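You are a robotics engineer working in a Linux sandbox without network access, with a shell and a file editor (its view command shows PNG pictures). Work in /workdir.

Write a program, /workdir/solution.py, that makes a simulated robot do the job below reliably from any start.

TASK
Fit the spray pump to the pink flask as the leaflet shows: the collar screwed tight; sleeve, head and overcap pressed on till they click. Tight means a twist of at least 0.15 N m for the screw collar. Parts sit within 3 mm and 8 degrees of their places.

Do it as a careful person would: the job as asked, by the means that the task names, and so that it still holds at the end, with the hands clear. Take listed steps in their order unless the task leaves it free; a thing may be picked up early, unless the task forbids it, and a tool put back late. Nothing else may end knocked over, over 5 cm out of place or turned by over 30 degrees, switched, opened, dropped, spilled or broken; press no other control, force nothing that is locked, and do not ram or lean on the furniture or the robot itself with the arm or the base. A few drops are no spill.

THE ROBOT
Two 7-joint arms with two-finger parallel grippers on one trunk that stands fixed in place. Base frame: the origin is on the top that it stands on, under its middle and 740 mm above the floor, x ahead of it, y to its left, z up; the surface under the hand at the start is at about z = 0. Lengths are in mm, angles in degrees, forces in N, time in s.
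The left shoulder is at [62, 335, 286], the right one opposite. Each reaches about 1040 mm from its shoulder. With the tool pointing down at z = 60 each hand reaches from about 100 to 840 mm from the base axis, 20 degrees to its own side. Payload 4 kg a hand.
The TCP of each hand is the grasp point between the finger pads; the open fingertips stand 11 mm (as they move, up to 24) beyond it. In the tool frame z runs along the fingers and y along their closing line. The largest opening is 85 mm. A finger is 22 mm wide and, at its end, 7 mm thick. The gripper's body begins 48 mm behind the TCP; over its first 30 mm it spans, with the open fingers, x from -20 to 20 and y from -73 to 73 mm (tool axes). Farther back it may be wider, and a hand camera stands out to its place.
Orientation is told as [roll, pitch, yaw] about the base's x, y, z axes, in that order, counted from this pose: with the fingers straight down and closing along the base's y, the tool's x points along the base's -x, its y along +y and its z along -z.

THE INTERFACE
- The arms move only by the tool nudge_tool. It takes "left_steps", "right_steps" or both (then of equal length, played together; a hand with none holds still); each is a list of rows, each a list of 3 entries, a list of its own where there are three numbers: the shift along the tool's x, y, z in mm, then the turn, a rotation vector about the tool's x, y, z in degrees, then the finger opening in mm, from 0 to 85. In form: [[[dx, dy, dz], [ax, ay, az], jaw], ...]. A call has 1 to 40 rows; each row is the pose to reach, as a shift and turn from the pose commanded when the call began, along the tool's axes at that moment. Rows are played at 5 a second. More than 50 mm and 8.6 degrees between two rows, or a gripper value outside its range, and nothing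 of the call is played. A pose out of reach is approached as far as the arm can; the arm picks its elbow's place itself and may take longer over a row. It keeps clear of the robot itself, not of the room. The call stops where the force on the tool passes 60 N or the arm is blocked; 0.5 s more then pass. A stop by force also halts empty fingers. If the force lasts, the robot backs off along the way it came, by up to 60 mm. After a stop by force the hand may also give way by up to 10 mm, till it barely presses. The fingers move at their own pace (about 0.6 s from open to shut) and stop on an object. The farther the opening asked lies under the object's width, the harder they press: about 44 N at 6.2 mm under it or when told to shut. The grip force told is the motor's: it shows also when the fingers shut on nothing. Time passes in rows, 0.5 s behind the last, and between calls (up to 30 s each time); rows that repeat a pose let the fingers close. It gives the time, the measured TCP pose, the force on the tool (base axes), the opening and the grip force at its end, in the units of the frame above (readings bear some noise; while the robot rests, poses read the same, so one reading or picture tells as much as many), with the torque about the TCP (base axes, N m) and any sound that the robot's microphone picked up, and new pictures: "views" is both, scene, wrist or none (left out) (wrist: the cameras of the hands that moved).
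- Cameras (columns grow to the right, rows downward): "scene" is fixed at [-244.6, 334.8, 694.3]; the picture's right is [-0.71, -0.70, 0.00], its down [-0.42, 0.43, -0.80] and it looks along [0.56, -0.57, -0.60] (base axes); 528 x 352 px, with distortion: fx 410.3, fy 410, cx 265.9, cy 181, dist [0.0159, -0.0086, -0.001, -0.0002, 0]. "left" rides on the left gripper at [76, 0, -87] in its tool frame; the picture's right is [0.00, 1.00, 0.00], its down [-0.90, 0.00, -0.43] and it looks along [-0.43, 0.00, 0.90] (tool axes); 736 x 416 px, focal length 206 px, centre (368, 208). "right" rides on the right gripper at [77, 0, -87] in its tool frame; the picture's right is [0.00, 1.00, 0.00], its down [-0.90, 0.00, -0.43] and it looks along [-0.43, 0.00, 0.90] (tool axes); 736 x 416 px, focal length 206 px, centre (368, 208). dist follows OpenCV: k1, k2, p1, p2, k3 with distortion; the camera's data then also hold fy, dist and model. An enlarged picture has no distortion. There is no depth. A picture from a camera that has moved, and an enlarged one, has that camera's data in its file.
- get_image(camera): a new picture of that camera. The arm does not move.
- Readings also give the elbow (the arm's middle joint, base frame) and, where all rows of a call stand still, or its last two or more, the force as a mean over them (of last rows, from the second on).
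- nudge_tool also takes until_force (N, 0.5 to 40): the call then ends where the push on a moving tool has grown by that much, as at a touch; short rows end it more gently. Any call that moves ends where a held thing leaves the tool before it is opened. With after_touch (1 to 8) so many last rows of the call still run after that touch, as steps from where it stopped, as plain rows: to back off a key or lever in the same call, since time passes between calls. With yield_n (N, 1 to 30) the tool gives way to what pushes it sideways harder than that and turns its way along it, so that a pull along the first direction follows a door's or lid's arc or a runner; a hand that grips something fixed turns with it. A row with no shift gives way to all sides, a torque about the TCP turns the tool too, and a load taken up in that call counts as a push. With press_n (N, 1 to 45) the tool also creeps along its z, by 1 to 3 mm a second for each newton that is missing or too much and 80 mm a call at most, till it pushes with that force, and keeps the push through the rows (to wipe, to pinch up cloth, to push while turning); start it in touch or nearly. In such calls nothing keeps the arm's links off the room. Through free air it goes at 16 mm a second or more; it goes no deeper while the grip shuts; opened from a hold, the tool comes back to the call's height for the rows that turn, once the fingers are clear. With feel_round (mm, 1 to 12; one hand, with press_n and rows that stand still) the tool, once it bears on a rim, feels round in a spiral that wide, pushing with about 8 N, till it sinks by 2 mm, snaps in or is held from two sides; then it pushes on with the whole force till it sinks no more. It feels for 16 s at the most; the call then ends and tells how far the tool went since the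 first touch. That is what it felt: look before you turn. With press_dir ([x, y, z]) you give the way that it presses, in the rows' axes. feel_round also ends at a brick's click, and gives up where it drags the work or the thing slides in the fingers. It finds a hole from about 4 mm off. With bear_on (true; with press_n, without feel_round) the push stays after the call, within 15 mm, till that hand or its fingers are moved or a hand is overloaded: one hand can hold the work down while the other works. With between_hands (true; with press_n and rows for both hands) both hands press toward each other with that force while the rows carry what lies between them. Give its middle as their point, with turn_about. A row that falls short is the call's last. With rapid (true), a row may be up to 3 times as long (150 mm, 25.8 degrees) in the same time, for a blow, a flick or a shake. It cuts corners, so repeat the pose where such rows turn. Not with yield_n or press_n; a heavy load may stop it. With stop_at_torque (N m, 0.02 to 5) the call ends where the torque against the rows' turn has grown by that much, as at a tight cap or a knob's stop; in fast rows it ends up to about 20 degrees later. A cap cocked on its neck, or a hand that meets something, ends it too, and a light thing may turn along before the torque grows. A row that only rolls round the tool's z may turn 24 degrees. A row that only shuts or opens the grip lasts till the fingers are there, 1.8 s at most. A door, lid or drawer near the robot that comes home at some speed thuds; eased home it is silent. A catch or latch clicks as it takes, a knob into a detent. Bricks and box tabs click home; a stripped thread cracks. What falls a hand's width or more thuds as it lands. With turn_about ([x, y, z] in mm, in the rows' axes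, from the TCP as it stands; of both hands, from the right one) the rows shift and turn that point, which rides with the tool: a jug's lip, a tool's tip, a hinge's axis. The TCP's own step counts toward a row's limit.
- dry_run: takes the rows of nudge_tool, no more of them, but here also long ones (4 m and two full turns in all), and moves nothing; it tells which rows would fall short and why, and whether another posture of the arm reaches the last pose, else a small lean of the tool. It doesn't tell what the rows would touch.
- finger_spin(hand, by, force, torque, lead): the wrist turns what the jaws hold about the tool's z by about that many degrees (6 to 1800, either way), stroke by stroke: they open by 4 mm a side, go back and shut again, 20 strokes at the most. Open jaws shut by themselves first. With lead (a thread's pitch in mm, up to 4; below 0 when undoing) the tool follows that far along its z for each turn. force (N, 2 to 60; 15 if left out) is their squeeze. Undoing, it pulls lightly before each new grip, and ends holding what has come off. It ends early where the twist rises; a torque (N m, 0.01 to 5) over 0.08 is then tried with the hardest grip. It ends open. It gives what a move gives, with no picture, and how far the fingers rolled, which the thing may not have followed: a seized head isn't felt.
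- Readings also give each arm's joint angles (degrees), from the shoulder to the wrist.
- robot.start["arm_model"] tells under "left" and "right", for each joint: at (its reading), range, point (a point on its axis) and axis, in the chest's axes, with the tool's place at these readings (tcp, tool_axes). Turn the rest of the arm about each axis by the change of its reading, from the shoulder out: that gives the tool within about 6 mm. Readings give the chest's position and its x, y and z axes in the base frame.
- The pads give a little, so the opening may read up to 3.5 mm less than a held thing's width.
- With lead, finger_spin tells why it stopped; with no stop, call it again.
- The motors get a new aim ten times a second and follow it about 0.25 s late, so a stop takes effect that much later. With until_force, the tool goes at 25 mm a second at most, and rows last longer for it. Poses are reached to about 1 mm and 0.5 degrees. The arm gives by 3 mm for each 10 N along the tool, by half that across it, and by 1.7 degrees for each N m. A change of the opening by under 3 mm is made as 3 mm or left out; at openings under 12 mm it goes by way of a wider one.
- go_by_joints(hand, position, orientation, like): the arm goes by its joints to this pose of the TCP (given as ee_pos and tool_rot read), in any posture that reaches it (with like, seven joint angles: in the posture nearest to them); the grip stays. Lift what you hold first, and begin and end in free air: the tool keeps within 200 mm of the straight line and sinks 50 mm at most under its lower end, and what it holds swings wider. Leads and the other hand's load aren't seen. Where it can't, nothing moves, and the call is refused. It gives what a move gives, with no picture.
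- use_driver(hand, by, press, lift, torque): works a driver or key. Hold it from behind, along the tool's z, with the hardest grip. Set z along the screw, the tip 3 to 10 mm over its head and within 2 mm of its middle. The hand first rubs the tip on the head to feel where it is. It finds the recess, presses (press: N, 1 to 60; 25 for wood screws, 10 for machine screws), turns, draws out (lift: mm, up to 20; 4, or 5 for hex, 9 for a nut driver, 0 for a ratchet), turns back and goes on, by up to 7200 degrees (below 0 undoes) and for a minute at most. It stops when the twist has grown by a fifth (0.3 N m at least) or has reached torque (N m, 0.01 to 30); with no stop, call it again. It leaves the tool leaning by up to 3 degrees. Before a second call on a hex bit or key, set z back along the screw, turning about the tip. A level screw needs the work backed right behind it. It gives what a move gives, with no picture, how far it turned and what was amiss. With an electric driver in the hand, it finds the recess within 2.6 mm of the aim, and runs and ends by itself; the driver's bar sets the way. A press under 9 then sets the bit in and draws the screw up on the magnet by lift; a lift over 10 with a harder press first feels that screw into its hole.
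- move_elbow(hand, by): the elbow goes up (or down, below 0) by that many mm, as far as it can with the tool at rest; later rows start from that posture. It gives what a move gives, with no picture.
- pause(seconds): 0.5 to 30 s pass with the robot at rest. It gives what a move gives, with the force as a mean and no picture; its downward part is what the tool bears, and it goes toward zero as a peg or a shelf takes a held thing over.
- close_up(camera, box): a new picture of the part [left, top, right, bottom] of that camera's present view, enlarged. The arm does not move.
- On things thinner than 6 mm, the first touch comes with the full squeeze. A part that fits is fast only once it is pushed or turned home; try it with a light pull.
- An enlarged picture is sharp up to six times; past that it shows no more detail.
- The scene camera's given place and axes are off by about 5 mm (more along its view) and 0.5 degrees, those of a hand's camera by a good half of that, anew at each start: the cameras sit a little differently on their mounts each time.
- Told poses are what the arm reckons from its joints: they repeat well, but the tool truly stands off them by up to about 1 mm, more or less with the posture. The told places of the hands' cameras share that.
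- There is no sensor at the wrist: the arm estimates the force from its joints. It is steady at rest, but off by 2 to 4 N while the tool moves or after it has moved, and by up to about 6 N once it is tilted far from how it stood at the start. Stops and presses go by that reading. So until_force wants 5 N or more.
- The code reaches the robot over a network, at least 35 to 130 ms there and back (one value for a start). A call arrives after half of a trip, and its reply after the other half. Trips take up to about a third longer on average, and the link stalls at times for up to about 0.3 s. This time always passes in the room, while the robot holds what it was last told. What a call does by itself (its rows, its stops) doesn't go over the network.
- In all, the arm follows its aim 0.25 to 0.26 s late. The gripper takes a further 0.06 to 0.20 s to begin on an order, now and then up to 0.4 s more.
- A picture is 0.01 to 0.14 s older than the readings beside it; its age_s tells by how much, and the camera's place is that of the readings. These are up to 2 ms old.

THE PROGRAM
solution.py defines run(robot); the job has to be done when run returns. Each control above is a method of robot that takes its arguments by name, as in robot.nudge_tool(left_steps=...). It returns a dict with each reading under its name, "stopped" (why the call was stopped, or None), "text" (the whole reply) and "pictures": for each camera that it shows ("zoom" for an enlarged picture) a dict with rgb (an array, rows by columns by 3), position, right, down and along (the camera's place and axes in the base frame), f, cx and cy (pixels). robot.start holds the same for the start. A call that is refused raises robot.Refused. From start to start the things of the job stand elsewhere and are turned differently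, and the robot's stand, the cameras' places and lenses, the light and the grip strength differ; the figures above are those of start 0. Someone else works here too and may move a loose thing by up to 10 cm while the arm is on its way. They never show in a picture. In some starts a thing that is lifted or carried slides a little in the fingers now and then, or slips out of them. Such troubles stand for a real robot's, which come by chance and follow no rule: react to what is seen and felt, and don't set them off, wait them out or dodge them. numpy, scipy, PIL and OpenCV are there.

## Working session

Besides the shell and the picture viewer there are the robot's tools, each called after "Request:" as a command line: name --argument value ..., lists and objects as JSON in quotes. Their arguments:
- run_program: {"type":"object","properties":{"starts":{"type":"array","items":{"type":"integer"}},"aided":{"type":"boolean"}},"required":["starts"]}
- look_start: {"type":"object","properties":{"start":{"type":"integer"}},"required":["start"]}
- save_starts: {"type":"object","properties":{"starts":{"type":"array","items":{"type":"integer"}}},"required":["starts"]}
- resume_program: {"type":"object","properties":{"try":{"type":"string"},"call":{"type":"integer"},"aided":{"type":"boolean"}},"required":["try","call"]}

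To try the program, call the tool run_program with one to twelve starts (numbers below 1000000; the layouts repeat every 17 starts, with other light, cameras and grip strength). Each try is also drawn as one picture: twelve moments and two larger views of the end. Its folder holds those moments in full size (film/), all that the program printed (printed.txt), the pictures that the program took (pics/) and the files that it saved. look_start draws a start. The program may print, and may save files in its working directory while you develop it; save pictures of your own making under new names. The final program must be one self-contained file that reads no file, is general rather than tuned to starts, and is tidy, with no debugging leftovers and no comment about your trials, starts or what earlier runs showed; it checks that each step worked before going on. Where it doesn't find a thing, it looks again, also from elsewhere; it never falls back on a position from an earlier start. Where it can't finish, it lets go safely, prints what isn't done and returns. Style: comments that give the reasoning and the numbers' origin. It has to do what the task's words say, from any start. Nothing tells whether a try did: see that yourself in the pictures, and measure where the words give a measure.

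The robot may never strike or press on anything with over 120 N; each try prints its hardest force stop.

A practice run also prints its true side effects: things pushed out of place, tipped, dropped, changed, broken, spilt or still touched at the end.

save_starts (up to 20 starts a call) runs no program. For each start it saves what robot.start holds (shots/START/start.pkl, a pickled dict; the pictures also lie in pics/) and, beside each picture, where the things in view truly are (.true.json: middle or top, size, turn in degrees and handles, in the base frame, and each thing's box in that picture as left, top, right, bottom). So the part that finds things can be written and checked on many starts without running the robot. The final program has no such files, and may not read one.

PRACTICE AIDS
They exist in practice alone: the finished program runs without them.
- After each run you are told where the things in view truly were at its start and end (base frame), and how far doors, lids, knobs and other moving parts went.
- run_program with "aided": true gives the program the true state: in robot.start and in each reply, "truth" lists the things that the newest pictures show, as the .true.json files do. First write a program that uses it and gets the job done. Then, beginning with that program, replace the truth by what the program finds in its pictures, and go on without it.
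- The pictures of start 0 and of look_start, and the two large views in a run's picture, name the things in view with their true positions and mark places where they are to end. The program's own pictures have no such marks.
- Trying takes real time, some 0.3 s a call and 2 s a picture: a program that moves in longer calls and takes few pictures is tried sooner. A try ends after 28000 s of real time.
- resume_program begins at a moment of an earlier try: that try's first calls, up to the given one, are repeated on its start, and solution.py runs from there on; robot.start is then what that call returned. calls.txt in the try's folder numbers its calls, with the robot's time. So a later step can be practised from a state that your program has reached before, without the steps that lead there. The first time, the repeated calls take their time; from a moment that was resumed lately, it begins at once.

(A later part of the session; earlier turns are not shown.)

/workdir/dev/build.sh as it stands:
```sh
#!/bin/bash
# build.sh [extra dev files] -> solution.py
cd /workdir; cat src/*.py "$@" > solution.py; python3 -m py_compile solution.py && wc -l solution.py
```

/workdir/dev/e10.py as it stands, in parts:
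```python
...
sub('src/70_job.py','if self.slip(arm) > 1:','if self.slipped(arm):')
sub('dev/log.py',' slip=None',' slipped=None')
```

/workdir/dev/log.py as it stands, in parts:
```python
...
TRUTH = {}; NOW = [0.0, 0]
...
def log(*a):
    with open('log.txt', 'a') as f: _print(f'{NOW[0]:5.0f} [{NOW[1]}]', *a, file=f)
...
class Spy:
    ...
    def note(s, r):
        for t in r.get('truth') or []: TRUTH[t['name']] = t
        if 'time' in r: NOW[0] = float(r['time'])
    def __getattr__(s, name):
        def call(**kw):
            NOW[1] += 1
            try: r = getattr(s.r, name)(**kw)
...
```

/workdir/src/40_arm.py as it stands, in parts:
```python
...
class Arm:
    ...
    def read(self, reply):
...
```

```bash
cd /workdir && cat src/00_head.py src/20_things.py src/40_arm.py
```

```text
"""Fit the spray pump to the pink flask, in the order of the leaflet."""

import copy
import heapq
import itertools
from collections import namedtuple
from contextlib import suppress

import cv2
import numpy as np
from scipy.ndimage import map_coordinates
from scipy.optimize import least_squares, minimize
from scipy.spatial.transform import Rotation


class Trouble(Exception):
    """A step did not come out as planned."""


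class Missing(Exception):
    """A thing can't be found, so that trying again is no use."""


# ---------------------------------------------------------------------------
# The things of the job, as measured in enlarged pictures
# ---------------------------------------------------------------------------

class Part:
    """A part of the pump. Heights on the part count from its foot.

    entry:   its foot's height over the flask's rim where the close fit begins
    let_go:  that height where it is let go
    seat:    that height when it is home
    bands:   from and to which height the pads can take it, the best first
    free:    how much of its foot the fingers must leave free, to put it on
    """

    def __init__(self, name, colour, profile, entry, let_go, seat, bands, free):
        self.name, self.colour, self.shape = name, colour, Shape(profile)
        self.entry, self.let_go, self.seat, self.bands, self.free = entry, let_go, seat, bands, free


SEAL = Part("seal", "red",
            [(6.6, 0, 1), (7.3, 0.8, 0), (7.3, 8, 0), (11, 8, 0.3), (11, 10, 0.4),
             (6.3, 10, 0.3), (5.3, 9, 0.7), (5.3, 0, 1)],
            entry=0, let_go=-3.5, seat=-8, bands=[(8, 10), (0.8, 8)], free=4.5)
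BODY = Part("pump body", "white",
            [(0, 0, 0), (1.1, 0, 0), (1.8, 2, 0), (1.8, 60, 0), (2.8, 60, 0), (5, 65, 0), (5, 90, 0),
             (10.6, 90, 0.5), (10.6, 92, 0.5), (4.8, 92, 0.7), (3.7, 90.6, 0.6), (3.7, 66, 0), (0, 66, 0)],
            entry=-58, let_go=-84, seat=-88, bands=[(90, 92), (65, 90)], free=66)
SPRING = Part("spring", "grey", [(0, 0, 0), (3.1, 0, 0), (3.1, 18, 0), (0, 18, 0)],
              entry=4, let_go=-3.5, seat=-22, bands=[(0, 18)], free=9)
PISTON = Part("piston", "blue",
              [(0, 0, 0), (2.6, 0, 0), (3.45, 1, 0), (3.45, 6, 0.3), (2, 8, 0), (2, 27, 0),
               (1.2, 28, 0.2), (0, 28, 0)],
              entry=4, let_go=-3.6, seat=-4, bands=[(8, 27)], free=14)
COLLAR = Part("collar", "black",
              [(12, 0, 0.5), (13.65, 0, 0.5), (13.65, 20, 0.5), (7, 20, 0.4), (7, 25, 0.7),
               (2.65, 25, 0.8), (2.65, 17, 0.5), (12, 17, 0)],
              entry=7, let_go=-6, seat=-13, bands=[(0, 20)], free=4)
SLEEVE = Part("sleeve", "gold",
              [(14.2, 0, 0.7), (15.85, 0, 0.7), (15.85, 21.7, 0.2), (15.1, 22.5, 0.6),
               (7.85, 22.5, 0.9), (7.85, 20.5, 0.7), (14.2, 20.5, 0)],
              entry=7, let_go=-11, seat=-13, bands=[(0, 21.7)], free=5)
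HEAD = Part("head", "white",
            [(3.3, 0, 1), (6.5, 0, 0.5), (6.5, 13, 0.5), (5.5, 14, 0.5), (0, 14, 0),
             (0, 8, 0), (2.3, 8, 0), (2.3, 1, 0)],
            entry=24, let_go=15, seat=16.7, bands=[(0, 13)], free=2)
OVERCAP = Part("overcap", "crimson",
               [(16.5, 0, 0.7), (18.6, 0, 0.7), (18.6, 39.5, 0.5), (17.1, 41, 0.5), (0, 41, 0),
                (0, 39, 0), (16.5, 39, 0)],
               entry=10, let_go=-2, seat=-4, bands=[(0, 39.5)], free=5)
# Against the table the spring is found as a solid; against the fingers only its wire tells it.
WIRE = Coil(3.05, 18, 2.17, 0.65)
PARTS = (SEAL, BODY, SPRING, PISTON, COLLAR, SLEEVE, HEAD, OVERCAP)

# The flask's neck, with the rim at height 0, and the rim's height over the table.
NECK = Shape([(7.5, -15, 0), (11.2, -15, 0), (11.2, -0.6, 0), (10.6, 0, 0.4), (8.1, 0, 0.3), (7.5, -0.6, 1)])
RIM = 108.0


class Fixture:
    """A larger thing, as boxes that stand on the table with their length along x.

    faces:   the boxes that it is known by, with their colours
    rest:    further boxes that the hands have to keep off
    floors:  how high the floors of its sockets lie
    """

    def __init__(self, name, faces, rest=(), floors=()):
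        self.name, self.faces, self.floors = name, faces, floors
        self.boxes = [box for box, _ in faces] + list(rest)

    def stood(self, x, y, yaw):
        return [box.moved(np.array([x, y, 0.0]), turn(UP, yaw)) for box in self.boxes]


# The flask in its stand, which is bolted down by a tab at each end.
FLASK = Fixture("flask", [(Box((-25, -18, 36), (25, 18, 93)), "pink"), (Box((-45, -36, 0), (45, 36, 36)), "wood")],
                [Box((-67, -11, 0), (67, 11, 3)), Box((-61, -5, 0), (61, 5, 6))])
PUMP_HOLDER = Fixture("pump holder", [(Box((-92, -28, 0), (92, 28, 20)), "wood"),
                                      (Box((-92, -28, 20), (-46, 28, 82)), "wood")], floors=(8, 16))
CLOSURE_HOLDER = Fixture("closure holder", [(Box((-100, -28, 0), (100, 28, 12)), "wood")],
                         [Box((-87, -14.5, 12), (87, 14.5, 17))])
HOLDERS = (PUMP_HOLDER, CLOSURE_HOLDER)
# An A3 board that leans back, toward +y, with bare table before it. It is placed by colour
# alone, so the hands keep off a wider board, as well as off its foot and its prop.
LEAN = (0, -96, 0), turn((1, 0, 0), 62)
LEAFLET = Fixture("leaflet", [(Box((-210, 0, -2), (210, 299, 0), *LEAN), "print"),
                              (Box((-210, -140, -1), (210, -100, 0)), "table")],
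                  [Box((-250, 0, -8), (250, 310, 0), *LEAN), Box((-230, -96, 0), (230, 105, 6)),
                   Box((-230, 0, 0), (230, 105, 170))])
TABLE = Box((-2000, -2000, -100), (2000, 2000, 0))
# The flask stands amid a table of 1500 x 850, and a wall may stand at its far edge or its ends.
WALLS = Fixture("walls", [], [Box((-900, 420, 0), (900, 520, 1500)), Box((-845, -430, 0), (-745, 520, 1500)),
                              Box((745, -430, 0), (845, 520, 1500))])
# The robot's post, its plate, and the feet of the arms.
TRUNK = [Box((-35, -35, 0), (35, 35, 1200)), Box((-70, -70, 0), (70, 70, 25)),
         Box((10, 280, 0), (110, 380, 200)), Box((10, -380, 0), (110, -280, 200))]


# ---------------------------------------------------------------------------
# The arms
# ---------------------------------------------------------------------------

# The tool's axes with the fingers straight down, at zero roll, pitch and yaw.
DOWN = np.diag([-1.0, 1.0, -1.0])
# From the arm model: shoulder to elbow, elbow to wrist, wrist to TCP.
UPPER_ARM, FOREARM, HAND = 421.0, 314.0, 310.0
# The arm gives by 3 mm for each 10 N along the tool.
STIFFNESS = 10 / 3
# A push fit takes 45 N at most, and the robot stops at 60.
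FIRM = 50.0


class Pose(namedtuple("Pose", "origin axes")):
    """Where a tool is; the columns of axes are its x, y and z."""

    def shifted(self, by):
        return Pose(self.origin + by, self.axes)

    def raised_to(self, z):
        return self.shifted(UP * max(z - self.origin[2], 0))

    def place(self, points):
        return self.origin + points @ self.axes.T

    def step_to(self, other):
        """The shift and the rotation vector to another pose, in this one's axes."""
        spin = Rotation.from_matrix(self.axes.T @ other.axes).as_rotvec(degrees=True)
        return self.axes.T @ (other.origin - self.origin), spin

    def gap_to(self, other):
        return [float(np.linalg.norm(v)) for v in self.step_to(other)]

    @property
    def wrist(self):
        return self.origin - HAND * self.axes[:, 2]

    @property
    def tilt(self):
        return angle(self.axes[:, 2], -UP)


def fingertip(opening):
    """How far the fingertips stand beyond the TCP (measured on the table top)."""
    return float(np.interp(opening, [0, 12, 25, 40, 60, 85], [24, 24.5, 24.1, 22.8, 19.1, 11]))


def hand_boxes(opening):
    """The gripper in the tool frame, from its data and from pictures of it."""
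    tip, y = fingertip(opening), opening / 2
    # The palm, the body, the block on its back, the camera, the module over that, and the wrist.
    boxes = [Box((-13, -43, -101), (13, 43, -50)), Box((-38, -38, -250), (38, 38, -101)),
             Box((-55, -17, -122), (-30, 17, -83)), Box((38, -14, -128), (101, 14, -83)),
             Box((36, -47, -168), (81, 47, -140)), Box((-48, -48, -HAND - 45), (48, 48, -250))]
    # Each finger's inner and outer links, its backing and its pad.
    for side in (1, -1):
        boxes += [Box((-20, side * min(y + 2, 8), -85), (20, side * (y + 15), tip - 58)),
                  Box((-15, side * (y + 2), tip - 58), (15, side * (y + 24), tip - 36)),
                  Box((-14, side * (y + 24), tip - 58), (14, side * (y + 31), tip - 42)),
                  Box((-13, side * 30, -85), (13, side * (63 + y / 4), tip - 58)),
                  Box((-7.5, side * (y + 7), tip - 36), (7.5, side * (y + 15), tip - 4)),
                  Box((-11, side * y, tip - 38), (11, side * (y + 7), tip))]
    return boxes


def hand_points(opening):
    """Points on the gripper's surface, closer together toward the fingertips,
    whose corners are rounded by 4 mm."""
    tip = fingertip(opening)
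    points = np.concatenate([box.surface(2.3 + (tip - box.centre[2]) / 9) for box in hand_boxes(opening)])
    corner = np.column_stack([np.abs(points[:, 0]) - 7, points[:, 2] - tip + 4])
    at = (corner > 0).all(1)
    rounded = 4 * unit(corner[at])
    points[at, 0] = np.sign(points[at, 0]) * (7 + rounded[:, 0])
    points[at, 2] = tip - 4 + rounded[:, 1]
    return points


def limb(a, b, radius):
    length = np.linalg.norm(b - a)
    return Box((-radius, -radius, 0), (radius, radius, length), a, frame_about(unit(b - a)))


def clearance(points, solids):
    """The least distance from the points to any of the solids, up to 60 mm."""
    least, low, high = 60.0, points.min(0), points.max(0)
    for solid in solids:
        near = points[((points > solid.least - least) & (points < solid.most + least)).all(1)] \
            if ((low < solid.most + least) & (high > solid.least - least)).all() else ()
        if len(near):
            least = min(least, solid.distance(near).min())
    return least


def line(a, b, step):
    """Poses along the straight way from one pose to another."""
    shift, spin = a.step_to(b)
    count = max(1, int(np.ceil(max(np.linalg.norm(shift) / step, np.linalg.norm(spin) / 6))))
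    return [Pose(a.place(k * shift), a.axes @ Rotation.from_rotvec(k * spin, degrees=True).as_matrix())
            for k in np.arange(1, count + 1) / count]


class Arm:
    def __init__(self, robot, side):
        self.robot, self.side = robot, side
        self.outward = 1 if side == "left" else -1
        self.shoulder = np.array([60.0, 330.0 * self.outward, 286.0])
        self.clicked = False
        self.read(robot.start)
        self.jaw = min(self.opening, 85.0)
        # What it holds, as a piece in the tool frame.
        self.held = None
        camera = View.of(robot.start["pictures"][side])
        self.mount = camera.but(eye=self.pose.axes.T @ (camera.eye - self.pose.origin),
                                axes=self.pose.axes.T @ camera.axes)
        self.camera_error, self.table = np.zeros(6), table_tint(camera.rgb)
        # High on its own side, out of the other arm's way, the wrist in mid-range.
        self.home = Pose(self.shoulder * [1, 1, 0] + [400, 20 * self.outward, 400], turn(UP, 180) @ DOWN)

    def read(self, reply):
        def value(name):
            return np.array(reply[f"{self.side}_{name}"], float)

        spin = Rotation.from_euler("xyz", value("tool_rot"), degrees=True).as_matrix()
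        self.pose = Pose(value("ee_pos"), spin @ DOWN)
        self.opening, self.force = float(value("gripper_width")), value("force")
        self.elbow, self.joints = value("elbow"), value("joint angles")
        self.clicked |= any(sound in str(reply.get("heard")) for sound in ("snap", "click"))
        return reply

    def solids(self):
        return ([box.moved(*self.pose) for box in hand_boxes(self.opening)]
                + [limb(self.shoulder, self.elbow, 55), limb(self.elbow, self.pose.wrist, 50)])

    def posture(self, pose):
        """The elbow's place, the wrist's bend and its roll at a pose if the elbow
        stays up, or None if that is beyond the joints' ranges."""
        span = pose.wrist - self.shoulder
        length = np.linalg.norm(span)
        if not 255 < length < UPPER_ARM + FOREARM - 8 or np.hypot(*span[:2]) < 150:
            return None
        span /= length
        along = (UPPER_ARM ** 2 - FOREARM ** 2 + length ** 2) / (2 * length)
        elbow = self.shoulder + along * span + np.sqrt(UPPER_ARM ** 2 - along ** 2) * unit(UP - span * span[2])
        x, y, z = unit(pose.wrist - elbow) @ pose.axes
        bend, roll = np.degrees([np.arccos(z), np.arctan2(-y, x)])
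        # A straight wrist has to whirl round for the smallest turn of the tool.
        return (elbow, bend, roll) if 18 < bend < 113 else None

    def strain(self, pose):
        """0 for an easy pose, more toward the joints' limits, infinite beyond."""
        posture = self.posture(pose)
        if posture is None or abs(posture[2]) > 160:
            return np.inf
        elbow, bend, roll = posture
        span = pose.wrist - self.shoulder
        # Once the upper arm stands upright, the elbow may swing out to either side.
        ahead = (elbow - self.shoulder) @ unit(span * [1, 1, 0])
        return (abs(roll) / 300 + max(abs(roll) - 120, 0) / 15 + max(28 - bend, bend - 101, 0) / 10
                + max(np.linalg.norm(span) - 690, 0) / 25 + max(60 - ahead, 0) / 40)

    def outline(self, pose, hand):
        """Points on the hand and the forearm at a pose; hand has the former in the tool frame."""
        forearm = limb(self.posture(pose)[0], pose.wrist, 45)
        return np.concatenate([pose.place(hand), forearm.surface(60)])

    def arc(self, a, b):
        """Poses from a to b that swing round the shoulder, as the first joint does,
        and roll the wrist the way that keeps off its stop. None if out of range."""
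        ends = [self.posture(pose) for pose in (a, b)]
        if None in ends:
            return None
        spans = [(pose.wrist - self.shoulder) * [1, 1, 0] for pose in (a, b)]
        bearing, radii = azimuth(spans[0]), np.linalg.norm(spans, axis=1)
        sweep = wrap(azimuth(spans[1]) - bearing)
        first, last = turn(UP, -bearing) @ a.axes, turn(UP, -bearing - sweep) @ b.axes
        lean = Rotation.from_matrix(swing(first[:, 2], last[:, 2]))
        least_roll = azimuth(((lean.as_matrix() @ first).T @ last)[:, 0])

        def pose_at(k, roll):
            axes = (turn(UP, bearing + k * sweep) @ Rotation.from_rotvec(k * lean.as_rotvec()).as_matrix()
                    @ first @ turn(UP, k * roll))
            origin = (self.shoulder + heading(bearing + k * sweep) * np.interp(k, [0, 1], radii)
                      + HAND * axes[:, 2])
            return Pose(np.append(origin[:2], a.origin[2] + k * (b.origin[2] - a.origin[2])), axes)

        for roll in (least_roll, least_roll - 360 * np.sign(least_roll)):
            poses = [pose_at(k, roll) for k in np.linspace(0, 1, 13)]
            postures = [self.posture(pose) for pose in poses]
            if None not in postures and np.abs(np.diff([p[2] for p in postures])).max() < 90:
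                # Rows may be 50 mm and 8.6 degrees apart.
                steps = np.max([p.gap_to(q) for p, q in zip(poses, poses[1:])], axis=0) / [45, 8]
                count = max(int(np.ceil(12 * steps.max())), 1)
                return [pose_at(k / count, roll) for k in range(1, count + 1)]
        return None

    def over(self, pose, height):
        """A pose raised to a height, and drawn toward the shoulder if it would be out of reach."""
        pose = pose.raised_to(height)
        span = pose.wrist - self.shoulder
        reach = np.sqrt(max((UPPER_ARM + FOREARM - 20) ** 2 - span[2] ** 2, 0))
        return pose.shifted(-unit(span * [1, 1, 0]) * max(np.hypot(*span[:2]) - reach, 0))

    def route(self, goal, solids):
        """The lowest way up, over and down to a pose that keeps clear of the solids."""
        hand = hand_points(self.jaw)[::5]
        if self.held:
            hand = np.concatenate([hand, self.held.rings(6)])
        lower, upper = sorted((self.pose.origin[2], goal.origin[2]))
        for height in [*np.arange(lower, upper - 20, 70), *(upper + np.array([0, 40, 90, 160, 250]))]:
            a, b = self.over(self.pose, height), self.over(goal, height)
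            across = self.arc(a, b)
            if across is None:
                continue
            up, down = line(self.pose, a, 35), line(b, goal, 35)
            # The arm cuts corners by some millimetres, so the way across keeps 15.
            checks = [(pose, 15) for pose in across] + [(pose, 0) for pose in up[1:] + down]
            if all(self.posture(pose) and clearance(self.outline(pose, hand), solids) > margin
                   for pose, margin in checks):
                return up + across + down
        return None

    def rows(self, base, poses):
        return [[v.tolist() for v in base.step_to(pose)] + [float(self.jaw)] for pose in poses]

    def can_follow(self, poses, then=()):
        """Asks the robot itself, which knows where its elbow will go."""
        poses = poses[::-(len(poses) // 36 + 1)][::-1] + list(then)
        reply = self.robot.dry_run(**{f"{self.side}_steps": self.rows(self.pose, poses)})
        return "fall short" not in reply["text"]

    def play(self, poses, rest=2, **options):
        """Runs through the poses, and rests some rows for the arm to catch up."""
        poses, base = poses + poses[-1:] * rest, self.pose
        for first in range(0, len(poses), 40):
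            batch = poses[first:first + 40]
            reply = self.read(self.robot.nudge_tool(
                **{f"{self.side}_steps": self.rows(base, batch)}, **options))
            if reply["stopped"]:
                break
            base = batch[-1]
        return reply

    def follow(self, poses):
        reply = self.play(poses)
        distance, turned = self.pose.gap_to(poses[-1])
        if reply["stopped"] or distance > 12 or turned > 4:
            why = (reply["stopped"] or "out of reach").split(";")[0].split(": ")[-1]
            raise Trouble(f"the {self.side} hand did not get where it should ({why})")

    def settle(self, goal):
        """Takes out what a move has left over, which may be a millimetre."""
        for _ in range(3):
            distance, turned = self.pose.gap_to(goal)
            if distance < 0.35 and turned < 0.25:
                break
            self.follow(line(self.pose, goal, 15))

    def feel(self, goal, force):
        """Goes straight to a pose at 7 mm/s; False if it meets so much force on the way.

        At that pace the stop's lag of 0.25 s adds 6 N. Each leg starts from the
        measured pose, so that the hand does not wander off the line.
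        """
        poses, free = line(self.pose, goal, 1.4), self.force
        for first in range(0, len(poses), 8):
            reply = self.play(poses[first:first + 8], rest=1, until_force=force)
            if reply["stopped"] or np.linalg.norm(self.force - free) > force:
                return False
        return True

    def push(self, goal, enough):
        """Presses down toward a pose, 8 N more at a time, till it is there or till
        enough(force) says so. Then it eases off, so that the arm won't spring.
        Gives the force that it got to."""
        free, borne = self.force, 0.0
        for _ in range(40):
            way = goal.origin - self.pose.origin
            if way[2] > -0.4 or borne > FIRM or enough(borne):
                break
            # The joints move in jumps of about a millimetre, so it steers by halves.
            step = [*way[:2] / 2, -min(8 / STIFFNESS, 0.6 - way[2], (FIRM + 1.5 - borne) / STIFFNESS)]
            if self.play([Pose(self.pose.origin + step, goal.axes)], rest=1)["stopped"]:
                break
            borne = (self.force - free)[2]
        if borne > 4:
            self.play([self.pose.shifted(borne / STIFFNESS * UP)], rest=1)
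        return borne

    def gripping(self):
        """Whether something keeps the fingers from the opening that they were told."""
        return self.opening > self.jaw + 1.2

    def set_jaw(self, opening):
        if min(opening, 85.0) != self.jaw:
            self.jaw = min(opening, 85.0)
            self.play([self.pose])

    def back_off(self, distance):
        """Draws the hand back along its fingers, slowly at first."""
        near, far = (self.pose.shifted(-d * self.pose.axes[:, 2]) for d in (distance / 3, distance))
        self.play(line(self.pose, near, 6) + line(near, far, 15))

    def camera(self, pose=None):
        pose = pose or self.pose
        return self.mount.but(eye=pose.place(self.mount.eye), axes=pose.axes @ self.mount.axes)

    def picture(self, points=None, margin=0):
        """A picture, enlarged so that it holds the points with a margin (mm) round them."""
        camera = self.camera()
        whole = np.array(camera.rgb.shape[1::-1])
        low, high = np.zeros(2), whole
        if points is not None:
            pixels = camera.project((points[:, None] + margin * np.vstack([np.eye(3), -np.eye(3)])).reshape(-1, 3))
            low, high = pixels.min(0), pixels.max(0)
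        # Past six times an enlargement shows no more.
        size = np.ceil(whole * np.clip(((high - low) / whole).max(), 1 / 6, 1))
        corner = np.clip(np.rint((low + high - size) / 2), 0, whole - size)
        box = [int(v) for v in (*corner, *(corner + size))]
        view = View.of(self.robot.close_up(camera=self.side, box=box)["pictures"]["zoom"])
        tint = table_tint(view.rgb)
        self.table = view.table = self.table if tint is None else tint
        return view.corrected(self.camera_error)
```

```bash
cd /workdir && python3 - <<'E'
s=open('dev/log.py').read()
s=s.replace("""        for t in r.get('truth') or []: TRUTH[t['name']] = t
""","""        for t in r.get('truth') or []:
            o = TRUTH.get(t['name'])
            if t['name'] in ('spray head', 'pump piston', 'pink flask') and o and (o['yaw'], o['centre']) != (t['yaw'], t['centre']) and t['centre'][2] < 150: log('      YAW', t['name'], t['yaw'], t['centre'], t['tilt'])
            TRUTH[t['name']] = t
""")
open('dev/log.py','w').write(s)
E
grep -o '"name": "[^"]*"' shots/6/pics/000_scene.true.json | sort -u; dev/build.sh dev/log.py
```

```text
"name": "closure holder"
"name": "collar sleeve"
"name": "leaflet"
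"name": "neck seal"
"name": "pump body"
"name": "pump piston"
"name": "pump spring"
"name": "screw collar"
"name": "spray head"
"name": "spray overcap"
"name": "square spray flask"
2361 solution.py
```

```bash
cd /workdir && sed -i "s/'pink flask')/'square spray flask')/" dev/log.py && dev/build.sh dev/log.py
```

```text
2361 solution.py
```

Request:
run_program --starts '[57,43,46,40]' --aided true

```text
start 57: the program ran to its end; ended at 1265 s after 811 calls; force stops 0; side effects: none; picture: runs/030_start57/film.png
truly, at the start (base frame, mm): neck seal middle [217.0, -10.0, 5.0], turned -89.0 degrees; pump body middle [116.0, 53.0, 54.0], turned -77.0 degrees; pump spring middle [194.0, 120.0, 9.0], turned -30.0 degrees; pump piston middle [146.0, -82.0, 30.0], turned -77.0 degrees; screw collar middle [188.0, -206.0, 13.0], turned 122.0 degrees; collar sleeve middle [163.0, -273.0, 11.0], turned 159.0 degrees; spray head middle [328.0, 13.0, 7.0], turned 14.0 degrees; spray overcap middle [323.0, -350.0, 21.0], turned -151.0 degrees; leaflet middle [490.0, -6.0, 133.0], turned -85.0 degrees; closure holder middle [240.0, -320.0, 9.0], turned -90.0 degrees; square spray flask middle [250.0, -100.0, 58.0], turned -90.0 degrees; pump holder middle [131.0, -14.0, 41.0], turned -77.0 degrees
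truly, at the end (base frame, mm): neck seal middle [285.0, 199.0, 10.0], turned -73.0 degrees; pump body middle [322.0, 211.0, 6.0], turned -73.0 degrees; screw collar middle [188.0, -206.0, 13.0], turned 122.0 degrees; collar sleeve middle [163.0, -273.0, 11.0], turned 159.0 degrees; spray head middle [328.0, 13.0, 7.0], turned 14.0 degrees; spray overcap middle [323.0, -350.0, 21.0], turned -151.0 degrees
Trying again, as the piston sits too deep in the fingers.
Trying again, as the piston does not sit in the fingers as it should.
Stopped, as the piston is nowhere to be seen. Not fitted: piston, collar, sleeve, head, overcap.

start 43: the program ran to its end; ended at 1075 s after 756 calls; force stops 0; side effects: none; picture: runs/030_start43/film.png
truly, at the start (base frame, mm): neck seal middle [394.0, 169.0, 5.0], turned 45.0 degrees; pump body middle [260.0, 244.0, 54.0], turned -92.0 degrees; pump spring middle [251.0, -157.0, 9.0], turned -150.0 degrees; pump piston middle [256.0, 106.0, 30.0], turned -92.0 degrees; screw collar middle [413.0, -335.0, 13.0], turned 45.0 degrees; collar sleeve middle [255.0, 10.0, 11.0], turned 48.0 degrees; spray head middle [312.0, 45.0, 7.0], turned -94.0 degrees; spray overcap middle [357.0, -141.0, 21.0], turned -50.0 degrees; leaflet middle [562.0, -12.0, 133.0], turned -83.0 degrees; square spray flask middle [350.0, -50.0, 58.0], turned -90.0 degrees; pump holder middle [258.0, 176.0, 41.0], turned -92.0 degrees; closure holder middle [314.0, -246.0, 9.0], turned -88.0 degrees
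truly, at the end (base frame, mm): neck seal middle [350.0, -50.0, 105.0], turned 7.0 degrees; pump spring middle [350.0, -51.0, 95.0], turned -113.0 degrees; pump piston middle [350.0, -49.0, 118.0], turned -96.0 degrees; screw collar middle [350.0, -50.0, 107.0], turned -104.0 degrees; collar sleeve middle [350.0, -50.0, 106.0], turned 27.0 degrees; spray head middle [351.0, -47.0, 132.0], turned -86.0 degrees; spray overcap middle [350.0, -50.0, 124.0], turned -53.0 degrees; closure holder middle [314.0, -246.0, 9.0], turned -88.0 degrees; pump holder middle [258.0, 175.0, 41.0], turned -92.0 degrees
Trying again, as the seal has been moved.

start 46: the program ran to its end; ended at 1207 s after 809 calls; force stops 0; side effects: none; picture: runs/030_start46/film.png
truly, at the start (base frame, mm): neck seal middle [423.0, 7.0, 5.0], turned -148.0 degrees; pump body middle [394.0, 350.0, 54.0], turned -127.0 degrees; screw collar middle [337.0, -254.0, 14.0], turned 105.0 degrees; collar sleeve middle [416.0, 56.0, 11.0], turned -68.0 degrees; spray head middle [252.0, -264.0, 7.0], turned 161.0 degrees; spray overcap middle [356.0, -54.0, 18.0], turned -6.0 degrees; leaflet middle [615.0, 20.0, 133.0], turned -83.0 degrees; square spray flask middle [350.0, 50.0, 58.0], turned -90.0 degrees; closure holder middle [367.0, -184.0, 9.0], turned -70.0 degrees; pump holder middle [352.0, 296.0, 41.0], turned -127.0 degrees
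truly, at the end (base frame, mm): neck seal middle [350.0, 50.0, 105.0], turned -139.0 degrees; pump body middle [350.0, 50.0, 66.0], turned -168.0 degrees; screw collar middle [350.0, 50.0, 107.0], turned 162.0 degrees; collar sleeve middle [350.0, 50.0, 106.0], turned -73.0 degrees; spray head middle [350.0, 50.0, 132.0], turned -90.0 degrees; spray overcap middle [350.0, 50.0, 124.0], turned -91.0 degrees; pump holder middle [352.0, 296.0, 41.0], turned -127.0 degrees; closure holder middle [367.0, -184.0, 9.0], turned -70.0 degrees
Trying again, as the fingers did not close on the head.

start 40: the program ran to its end; ended at 1070 s after 705 calls; force stops 0; side effects: none; picture: runs/030_start40/film.png
truly, at the start (base frame, mm): neck seal middle [217.0, -10.0, 5.0], turned -89.0 degrees; pump body middle [116.0, 53.0, 54.0], turned -77.0 degrees; pump spring middle [194.0, 120.0, 9.0], turned -30.0 degrees; pump piston middle [146.0, -82.0, 30.0], turned -77.0 degrees; screw collar middle [188.0, -206.0, 13.0], turned 122.0 degrees; collar sleeve middle [163.0, -273.0, 11.0], turned 159.0 degrees; spray head middle [328.0, 13.0, 7.0], turned 14.0 degrees; spray overcap middle [323.0, -350.0, 21.0], turned -151.0 degrees; leaflet middle [490.0, -6.0, 133.0], turned -85.0 degrees; square spray flask middle [250.0, -100.0, 58.0], turned -90.0 degrees; closure holder middle [240.0, -320.0, 9.0], turned -90.0 degrees; pump holder middle [131.0, -14.0, 41.0], turned -77.0 degrees
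truly, at the end (base frame, mm): neck seal middle [250.0, -100.0, 105.0], turned -112.0 degrees; pump piston middle [250.0, -100.0, 118.0], turned -154.0 degrees; screw collar middle [250.0, -100.0, 107.0], turned -60.0 degrees; collar sleeve middle [250.0, -100.0, 106.0], turned -176.0 degrees; spray head middle [250.0, -99.0, 131.0], turned -88.0 degrees; spray overcap middle [250.0, -100.0, 124.0], turned -96.0 degrees
```

View /workdir/runs/030_start57/film.png

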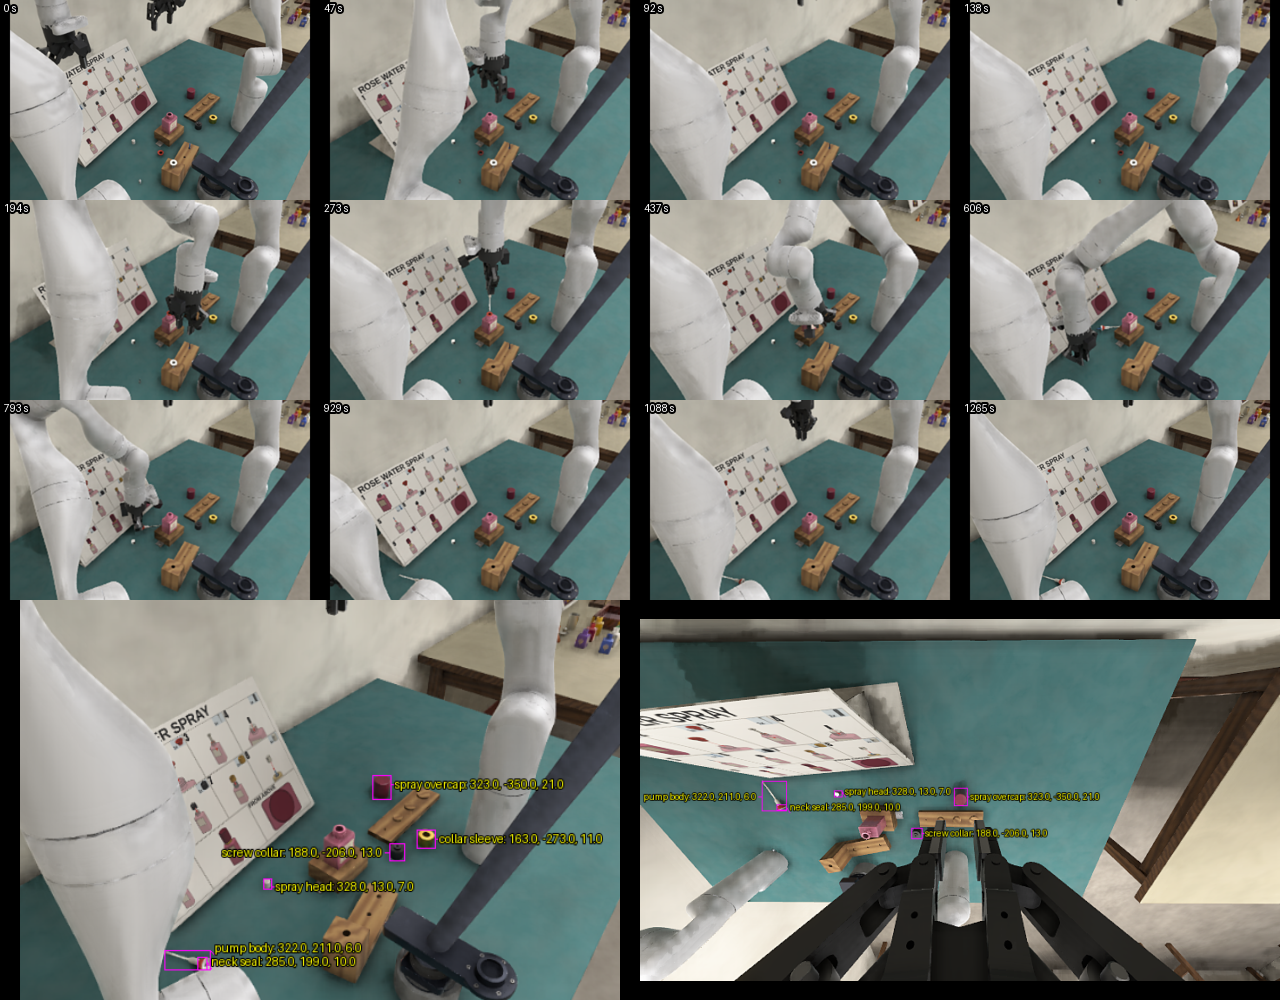

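```bash
cd /workdir; W=240 dev/L 030_start57 380 800 | head -120
```

```text
 393 [273] align right spring [-0 0 1.] -> ([249.15 -101.96 135.85] t0.4 y50) now([250.9 -99.5 158.7] t0.1 y50) held<[2.17 -0.21 31.83] ax[0.01 -0 -1 ]> T[251, -99, 134] tilt0 z[125, 143] 
 406 [283] align right spring [-0 0 1.] -> ([250.21 -100.32 136.74] t0.5 y50) now([249.4 -101.5 155.6] t0.6 y50) held<[0.24 0.02 32.46] ax[0.01 -0 -1 ]> T[250, -101, 131] tilt1 z[122, 141] 
 418 [291] slipped right -> False 
 420 [292] insert right spring ([250.21 -100.32 136.74] t0.5 y50) [-0 0 1.] -> True at[250 -100.5 136.3] F[1.5 -0.8 0.4] T[250, -101, 112] tilt0 z[103, 121] 
 428 [297] bore [37.48 39.03 75.43 159.91 207.06] 249.34402465820312 0.4990328820116054
 428 [297] install spring -> None T[251, -100, 95] tilt0 z[86, 104] cpu8
 437 [303] examine piston [143.41 -82.04 23 ] -> <[146.06 -82.1 16 ] ax[-0 -0 1.]> T[146, -82, 30] tilt0 z[16, 44] 
 467 [321] YAW pump piston -77.0 [147, -82, 30] 0
 468 [322] YAW pump piston -77.0 [147, -82, 58] 0
 470 [322] take piston G(left held<[0 0 38.17] ax[0 0 -1.]> spin192 open17) -> None w4.1 ([147 -82.9 91.7] t0.0 y-78) T[147, -82, 58] tilt0 z[44, 72] 
 470 [324] YAW pump piston -69.0 [249, -99, 129] 0
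 473 [324] carry left [108] 19.60 -> ([249.87 -100.41 142.8 ] t0.0 y-70) 
 486 [333] align left piston [0 -0 1.] -> ([254.07 -109.6 132.75] t0.1 y-70) now([249.3 -100.6 162.3] t0.1 y-70) held<[-10.75 -1.34 28.58] ax[0 -0 -1.]> T[249, -99, 129] tilt0 z[115, 143] 
 486 [334] YAW pump piston -68.0 [252, -107, 121] 7
 486 [334] YAW square spray flask -90.0 [250, -102, 59] 3
 488 [336] YAW pump piston -67.0 [252, -107, 121] 8
 488 [336] YAW square spray flask -90.0 [251, -102, 59] 3
 502 [344] align left piston [0 -0 1.] -> ([251.94 -108.36 131.52] t0.1 y-70) now([253.4 -109.4 154.8] t0.4 y-70) held<[-8.7 -2.13 26.99] ax[0 0 -1.]> T[252, -107, 121] tilt8 z[107, 135] 
 502 [345] YAW pump piston -66.0 [251, -106, 119] 11
 502 [345] YAW square spray flask -90.0 [250, -101, 59] 2
 507 [350] YAW pump piston -66.0 [251, -105, 119] 12
 513 [353] YAW square spray flask -90.0 [250, -101, 58] 1
 517 [354] align left piston [0 -0 1.] -> ([251.19 -108.75 130.87] t0.4 y-70) now([253 -109.2 152.4] t0.6 y-70) held<[-8.81 -2.09 26.22] ax[-0.01 0 -1 ]> T[251, -105, 119] tilt12 z[104, 133] 
 517 [354] insert left piston ([251.19 -108.75 130.87] t0.4 y-70) [0 -0 1.] RAISED Trouble('the piston sits too deep in the fingers') T[251, -105, 119] tilt12 z[104, 133]
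 517 [354] PRINT Trying again, as the piston sits too deep in the fingers.
 517 [355] YAW pump piston -65.0 [251, -105, 142] 13
 517 [355] YAW square spray flask -90.0 [250, -100, 58] 0
 520 [357] YAW pump piston 146.0 [360, -53, 10] 93
 521 [357] ! nudge_tool heard: thud | stopped in row 6 (left hand): the held thing left the tool; the commanded pose is now the measured one
 521 [357] carry left [72] 45 RAISED Trouble('the left hand did not get where it should (the held thing left the tool)')
 521 [357] set_down left piston [72] RAISED Trouble('the left hand did not get where it should (the held thing left the tool)') T[360, -53, 10] tilt93 z[6, 14]
 521 [358] YAW pump piston 146.0 [357, -51, 10] 95
 521 [359] YAW pump piston 147.0 [355, -49, 9] 97
 524 [359] carry left [36] 45 -> ([341.78 -198.79 26.17] t0.4 y-70) 
 537 [367] set_down left piston [36] -> None T[355, -49, 9] tilt97 z[3, 15] 
 542 [369] withdraw -> None 
 550 [375] examine piston [341.18 -188.92 11 ] -> None T[355, -49, 9] tilt97 z[3, 15] 
 587 [403] survey -> None flask[250.25 -100.06 270.04] walls[247.39 -100.54 267.45] leaflet[486.12 -27.51 275.37] pump holder[131.24 -14.08 282.66] closure holder[240.42 -319.7 269.95]
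 606 [412] examine piston [355.93 -46.04 4 ] -> None T[355, -49, 9] tilt97 z[3, 15] cpu6
 680 [471] survey -> None flask[250.9 -99.74 269.87] walls[247.39 -100.54 267.45] leaflet[486.12 -27.51 275.37] pump holder[132.7 -13.93 282.58] closure holder[240.3 -319.41 270.1 ]
 702 [480] examine piston [356.26 -44.95 4 ] -> None T[355, -49, 9] tilt97 z[3, 15] cpu5
 744 [508] survey -> None flask[250.39 -100.26 269.95] walls[247.39 -100.54 267.45] leaflet[486.12 -27.51 275.37] pump holder[133.12 -16.82 282.2 ] closure holder[240.33 -319.95 90.09]
 762 [517] examine piston [360.11 -44.76 4 ] -> <[347.45 -61.92 7.65] ax[0.55 0.84 -0 ]> T[355, -49, 9] tilt97 z[3, 15] cpu7
 792 [533] YAW pump piston 149.0 [356, -50, 9] 97
 793 [534] YAW pump piston 149.0 [357, -50, 46] 97
 795 [534] take piston G(left held<[25 0 19.5] ax[-1 0 -0.]> spin354 open17) -> None w4.1 ([360.1 -41.4 63.9] t5.7 y-124) T[357, -50, 46] tilt97 z[40, 53] 
 795 [535] YAW pump piston 149.0 [356, -50, 46] 97
```

```bash
cd /workdir && W=240 dev/L 030_start57 795 1000 | head -70; ls runs/030_start57/k | grep -n fit_in; cat dev/t40.py; cat dev/lib.py
```

```text
 795 [534] take piston G(left held<[25 0 19.5] ax[-1 0 -0.]> spin354 open17) -> None w4.1 ([360.1 -41.4 63.9] t5.7 y-124) T[357, -50, 46] tilt97 z[40, 53] 
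 795 [535] YAW pump piston 149.0 [356, -50, 46] 97
 801 [542] YAW pump piston -31.0 [249, -99, 140] 7
 806 [542] carry left [108] 19.60 -> ([252.98 -81.3 129.18] t89.7 y73) 
 809 [547] YAW pump piston -30.0 [249, -99, 140] 7
 815 [551] align left piston [-0 0 1.] RAISED Trouble('the piston does not sit in the fingers as it should') T[249, -99, 140] tilt7 z[125, 154]
 815 [551] PRINT Trying again, as the piston does not sit in the fingers as it should.
 823 [554] ! nudge_tool heard: thud
 823 [554] carry left [72] 45 RAISED Trouble('there is no way to carry the part')
 823 [554] set_down left piston [72] RAISED Trouble('there is no way to carry the part') T[470, 350, 382] tilt69 z[373, 392]
 823 [554] carry left [36] 45 RAISED Trouble('there is no way to carry the part')
 823 [554] set_down left piston [36] RAISED Trouble('there is no way to carry the part') T[470, 350, 382] tilt69 z[373, 392]
 870 [575] YAW pump piston -111.0 [470, 350, 147] 69
 873 [576] YAW pump piston -111.0 [470, 349, 137] 69
 875 [577] YAW pump piston -111.0 [470, 350, 125] 69
 878 [578] YAW pump piston -111.0 [470, 349, 114] 69
 880 [579] YAW pump piston -111.0 [471, 350, 103] 69
 882 [580] YAW pump piston -111.0 [470, 350, 91] 69
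 885 [581] YAW pump piston -111.0 [470, 350, 81] 69
 887 [582] YAW pump piston -111.0 [471, 350, 69] 69
 889 [583] YAW pump piston -110.0 [470, 350, 57] 69
 892 [584] YAW pump piston -111.0 [471, 350, 47] 69
 894 [585] YAW pump piston -111.0 [470, 349, 35] 69
 896 [586] YAW pump piston -111.0 [470, 350, 25] 69
 899 [587] YAW pump piston -110.0 [471, 350, 13] 69
 901 [588] YAW pump piston -111.0 [471, 349, 8] 69
 903 [588] ! nudge_tool stopped in row 6 (left hand): the force on the tool changed by as much as was asked; the commanded pose now lies on the row's line, as far along as the tool got
 903 [589] YAW pump piston -87.0 [468, 349, 3] 94
 910 [592] withdraw -> None 
 916 [598] examine piston [471.57 348.93 8.53] -> <[483.56 349.09 3.45] ax[-1 -0.03 0 ]> T[468, 349, 3] tilt94 z[-3, 8] 
 936 [612] YAW pump piston -87.0 [468, 349, 40] 93
 938 [612] take piston G(left held<[25 0 21.83] ax[-1 0 -0.]> spin0 open17) -> None w4.1 ([459.2 348.9 62.1] t0.3 y0) T[468, 349, 40] tilt93 z[35, 46] 
 938 [614] YAW pump piston -55.0 [249, -100, 140] 3
 945 [614] carry left [108] 19.60 -> ([253.12 -78.96 128.97] t90.4 y-126) 
 954 [623] align left piston [0 0 1.] -> ([253.92 -77.88 125.9 ] t93.8 y-101) now([252.8 -78.8 148.6] t90.6 y-106) held<[25.64 1.21 22.18] ax[-1 -0 0.07]> T[249, -100, 140] tilt3 z[126, 154] 
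 954 [624] YAW pump piston -55.0 [250, -100, 138] 0
 956 [626] YAW pump piston -55.0 [251, -100, 138] 0
 959 [629] YAW pump piston -55.0 [250, -100, 138] 0
 962 [632] YAW pump piston -55.0 [251, -100, 138] 0
 965 [633] align left piston [0 0 1.] -> ([253.31 -77.72 124.9 ] t93.8 y-98) now([254.1 -78.2 145.1] t93.8 y-106) held<[24.52 1.57 22.13] ax[-1 0 0.07]> T[251, -100, 138] tilt0 z[124, 152] 
 965 [634] YAW pump piston -55.0 [250, -99, 138] 0
 967 [635] YAW pump piston -55.0 [249, -100, 138] 0
 968 [636] YAW pump piston -55.0 [250, -99, 138] 0
 969 [637] YAW pump piston -55.0 [249, -100, 127] 0
 972 [638] YAW pump piston -55.0 [250, -99, 127] 0
 973 [639] YAW pump piston -55.0 [249, -100, 127] 0
 974 [640] YAW pump piston -55.0 [250, -100, 127] 0
 975 [641] slipped left -> False 
 975 [642] YAW pump piston -55.0 [250, -99, 125] 0
 976 [642] [253.5 -76.9 131.8] F[-0.6 1.8 3.4]
 976 [643] YAW pump piston -55.0 [249, -100, 123] 0
 977 [643] [252.6 -77.5 129.5] F[-0.4 2.5 3.7]
 977 [644] YAW pump piston -55.0 [250, -100, 120] 0
 978 [644] [253.4 -77.9 126.9] F[-0.8 2 4.6]
 978 [645] YAW pump piston -55.0 [249, -100, 118] 0
 979 [645] [253.4 -78.2 124.9] F[0 2.2 4.7]
 979 [645] insert left piston ([253.31 -77.72 124.9 ] t93.8 y-98) [0 0 1.] -> True at[253.4 -78.2 124.9] F[0 2.2 4.7] T[249, -100, 118] tilt0 z[104, 132] 
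 979 [646] YAW pump piston -50.0 [251, -101, 30] 1
 981 [646] ! nudge_tool heard: thud
 992 [653] inspect piston -> None T[251, -101, 30] tilt0 z[16, 44] 
2:0116_fit_in_hand.pkl
6:0194_fit_in_hand.pkl
7:0215_fit_in_hand.pkl
10:0273_fit_in_hand.pkl
11:0283_fit_in_hand.pkl
13:0333_fit_in_hand.pkl
14:0344_fit_in_hand.pkl
15:0354_fit_in_hand.pkl
17:0551_fit_in_hand.pkl
19:0623_fit_in_hand.pkl
20:0633_fit_in_hand.pkl
from lib import *
def pic(run, call):
    """the picture of a close_up call"""
    d=rundir(run); calls=[int(l.split()[0]) for l in open(d+'/calls.txt') if 'close_up' in l]
    fs=sorted(glob.glob(d+'/pics/*_zoom.png'), key=lambda f:int(os.path.basename(f).split('_')[0]))
    f=fs[int(np.argmin(np.abs(np.array(calls)-call+.4)))]; j=json.load(open(f[:-3]+'json')); j['rgb']=cv2.imread(f)[...,::-1].copy(); return View.of(j)
if __name__=='__main__':
    ims=[]
    for call,k in ((431,424),(449,442)):
        v=pic('027_start13',call); (_,a),=kept('027_start13',f'{k:04d}_fit*')
        views,held,tool,stack_=a
        piece,share,off=fit_in_hand(views,held,tool,stack_)
        ims+=[over(views[0],[piece]), bgr(v)]
    show(ims,2)
import glob, pickle, sys, json, os, time
for f in sorted(glob.glob('/workdir/src/*.py')): exec(compile(open(f).read(), f, 'exec'))
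np.set_printoptions(precision=2, suppress=True)
def rundir(run): return run if run.startswith('/') else glob.glob(f'/workdir/runs/{run}')[-1]
def views(run, tag='*'):
    out=[]
    for f in sorted(glob.glob(f'{rundir(run)}/z/*_{tag}.pkl')):
        z=pickle.load(open(f,'rb')); v=View(z['rgb'],z['eye'],z['axes'],z['focal'],z['centre']); v.z=z; t=table_tint(v.rgb); v.table=t if t is not None else np.array([-.35,-.03,4.84]); v.n=int(os.path.basename(f)[:3]); out.append(v)
    return out
def tr(run): return json.load(open(f'{rundir(run)}/truth.json'))
def bgr(v, k=1, g=0.8):
    im=(255*(np.clip(v.rgb[..., ::-1],0,255)/255.)**g).astype('u1').copy()
    return im if k==1 else cv2.resize(im,None,fx=k,fy=k,interpolation=cv2.INTER_CUBIC if k>1 else cv2.INTER_AREA)
def over(v, solids, k=1, im=None, col=(0,255,0)):
    im=bgr(v,k) if im is None else im
    P=lambda p: tuple(int(x) for x in np.rint(((v.project(p)+.5)*k-.5)*8).clip(-1e5,1e5))
    for s in solids:
        if isinstance(s,Box):
            c=s.corners()
            for i in range(8):
                for b in (1,2,4):
                    if not i&b and min((c[[i,i|b]]-v.eye)@v.axes[:,2])>10: cv2.line(im,P(c[i]),P(c[i|b]),col,1,cv2.LINE_AA,3)
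        else:
            t=Trace(v,s,max(0.8,4/v.scale(s.centre)/k))
            for p in t.points: cv2.circle(im,P(p),5,col,-1,cv2.LINE_AA,3)
    return im
def crop(v, im, p, size, k=1):
    c=(v.project(p)+.5)*k; size=(size,size) if np.isscalar(size) else size
    return cv2.getRectSubPix(im,size,(float(c[0]),float(c[1])))
def label(im,t): cv2.putText(im,str(t),(2,12),0,.42,(0,255,255),1,cv2.LINE_AA); return im
def stack(ims, cols):
    H=max(i.shape[0] for i in ims); W=max(i.shape[1] for i in ims)
    ims=[cv2.copyMakeBorder(i,0,H-i.shape[0],0,W-i.shape[1],0) for i in ims]
    while len(ims)%cols: ims.append(ims[0]*0)
    return np.vstack([np.hstack(ims[i:i+cols]) for i in range(0,len(ims),cols)])
def show(ims, cols): cv2.imwrite('/workdir/pics/m.png', stack(ims, cols))
FIX={'leaflet':LEAFLET,'square spray flask':FLASK,'pump holder':PUMP_HOLDER,'closure holder':CLOSURE_HOLDER}
def world(T):
    out=[]
    for n,m in FIX.items():
        if n in T: out+=m.stood(*T[n]['centre'][:2],T[n]['yaw'])
    return out
RUNS=sorted((os.path.basename(d) for d in glob.glob('/workdir/runs/01[56]_start*')), key=lambda r:int(r.split('start')[1]))
NAMES=dict(zip(['neck seal','pump body','pump spring','pump piston','screw collar','collar sleeve','spray head','spray overcap'],PARTS))
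def _undo(x):
    if isinstance(x,dict) and '_cls' in x:
        o=object.__new__(globals()[x['_cls']]); o.__dict__.update({k:_undo(v) for k,v in x.items() if k!='_cls'}); return o
    if isinstance(x,list): return [_undo(y) for y in x]
    if isinstance(x,str): return {p.name:p for p in PARTS}.get(x,x)
    return x
def kept(run,pat): return [(os.path.basename(f)[:-4],_undo(pickle.load(open(f,'rb')))) for f in sorted(glob.glob(f'{rundir(run)}/k/{pat}.pkl'))]
```

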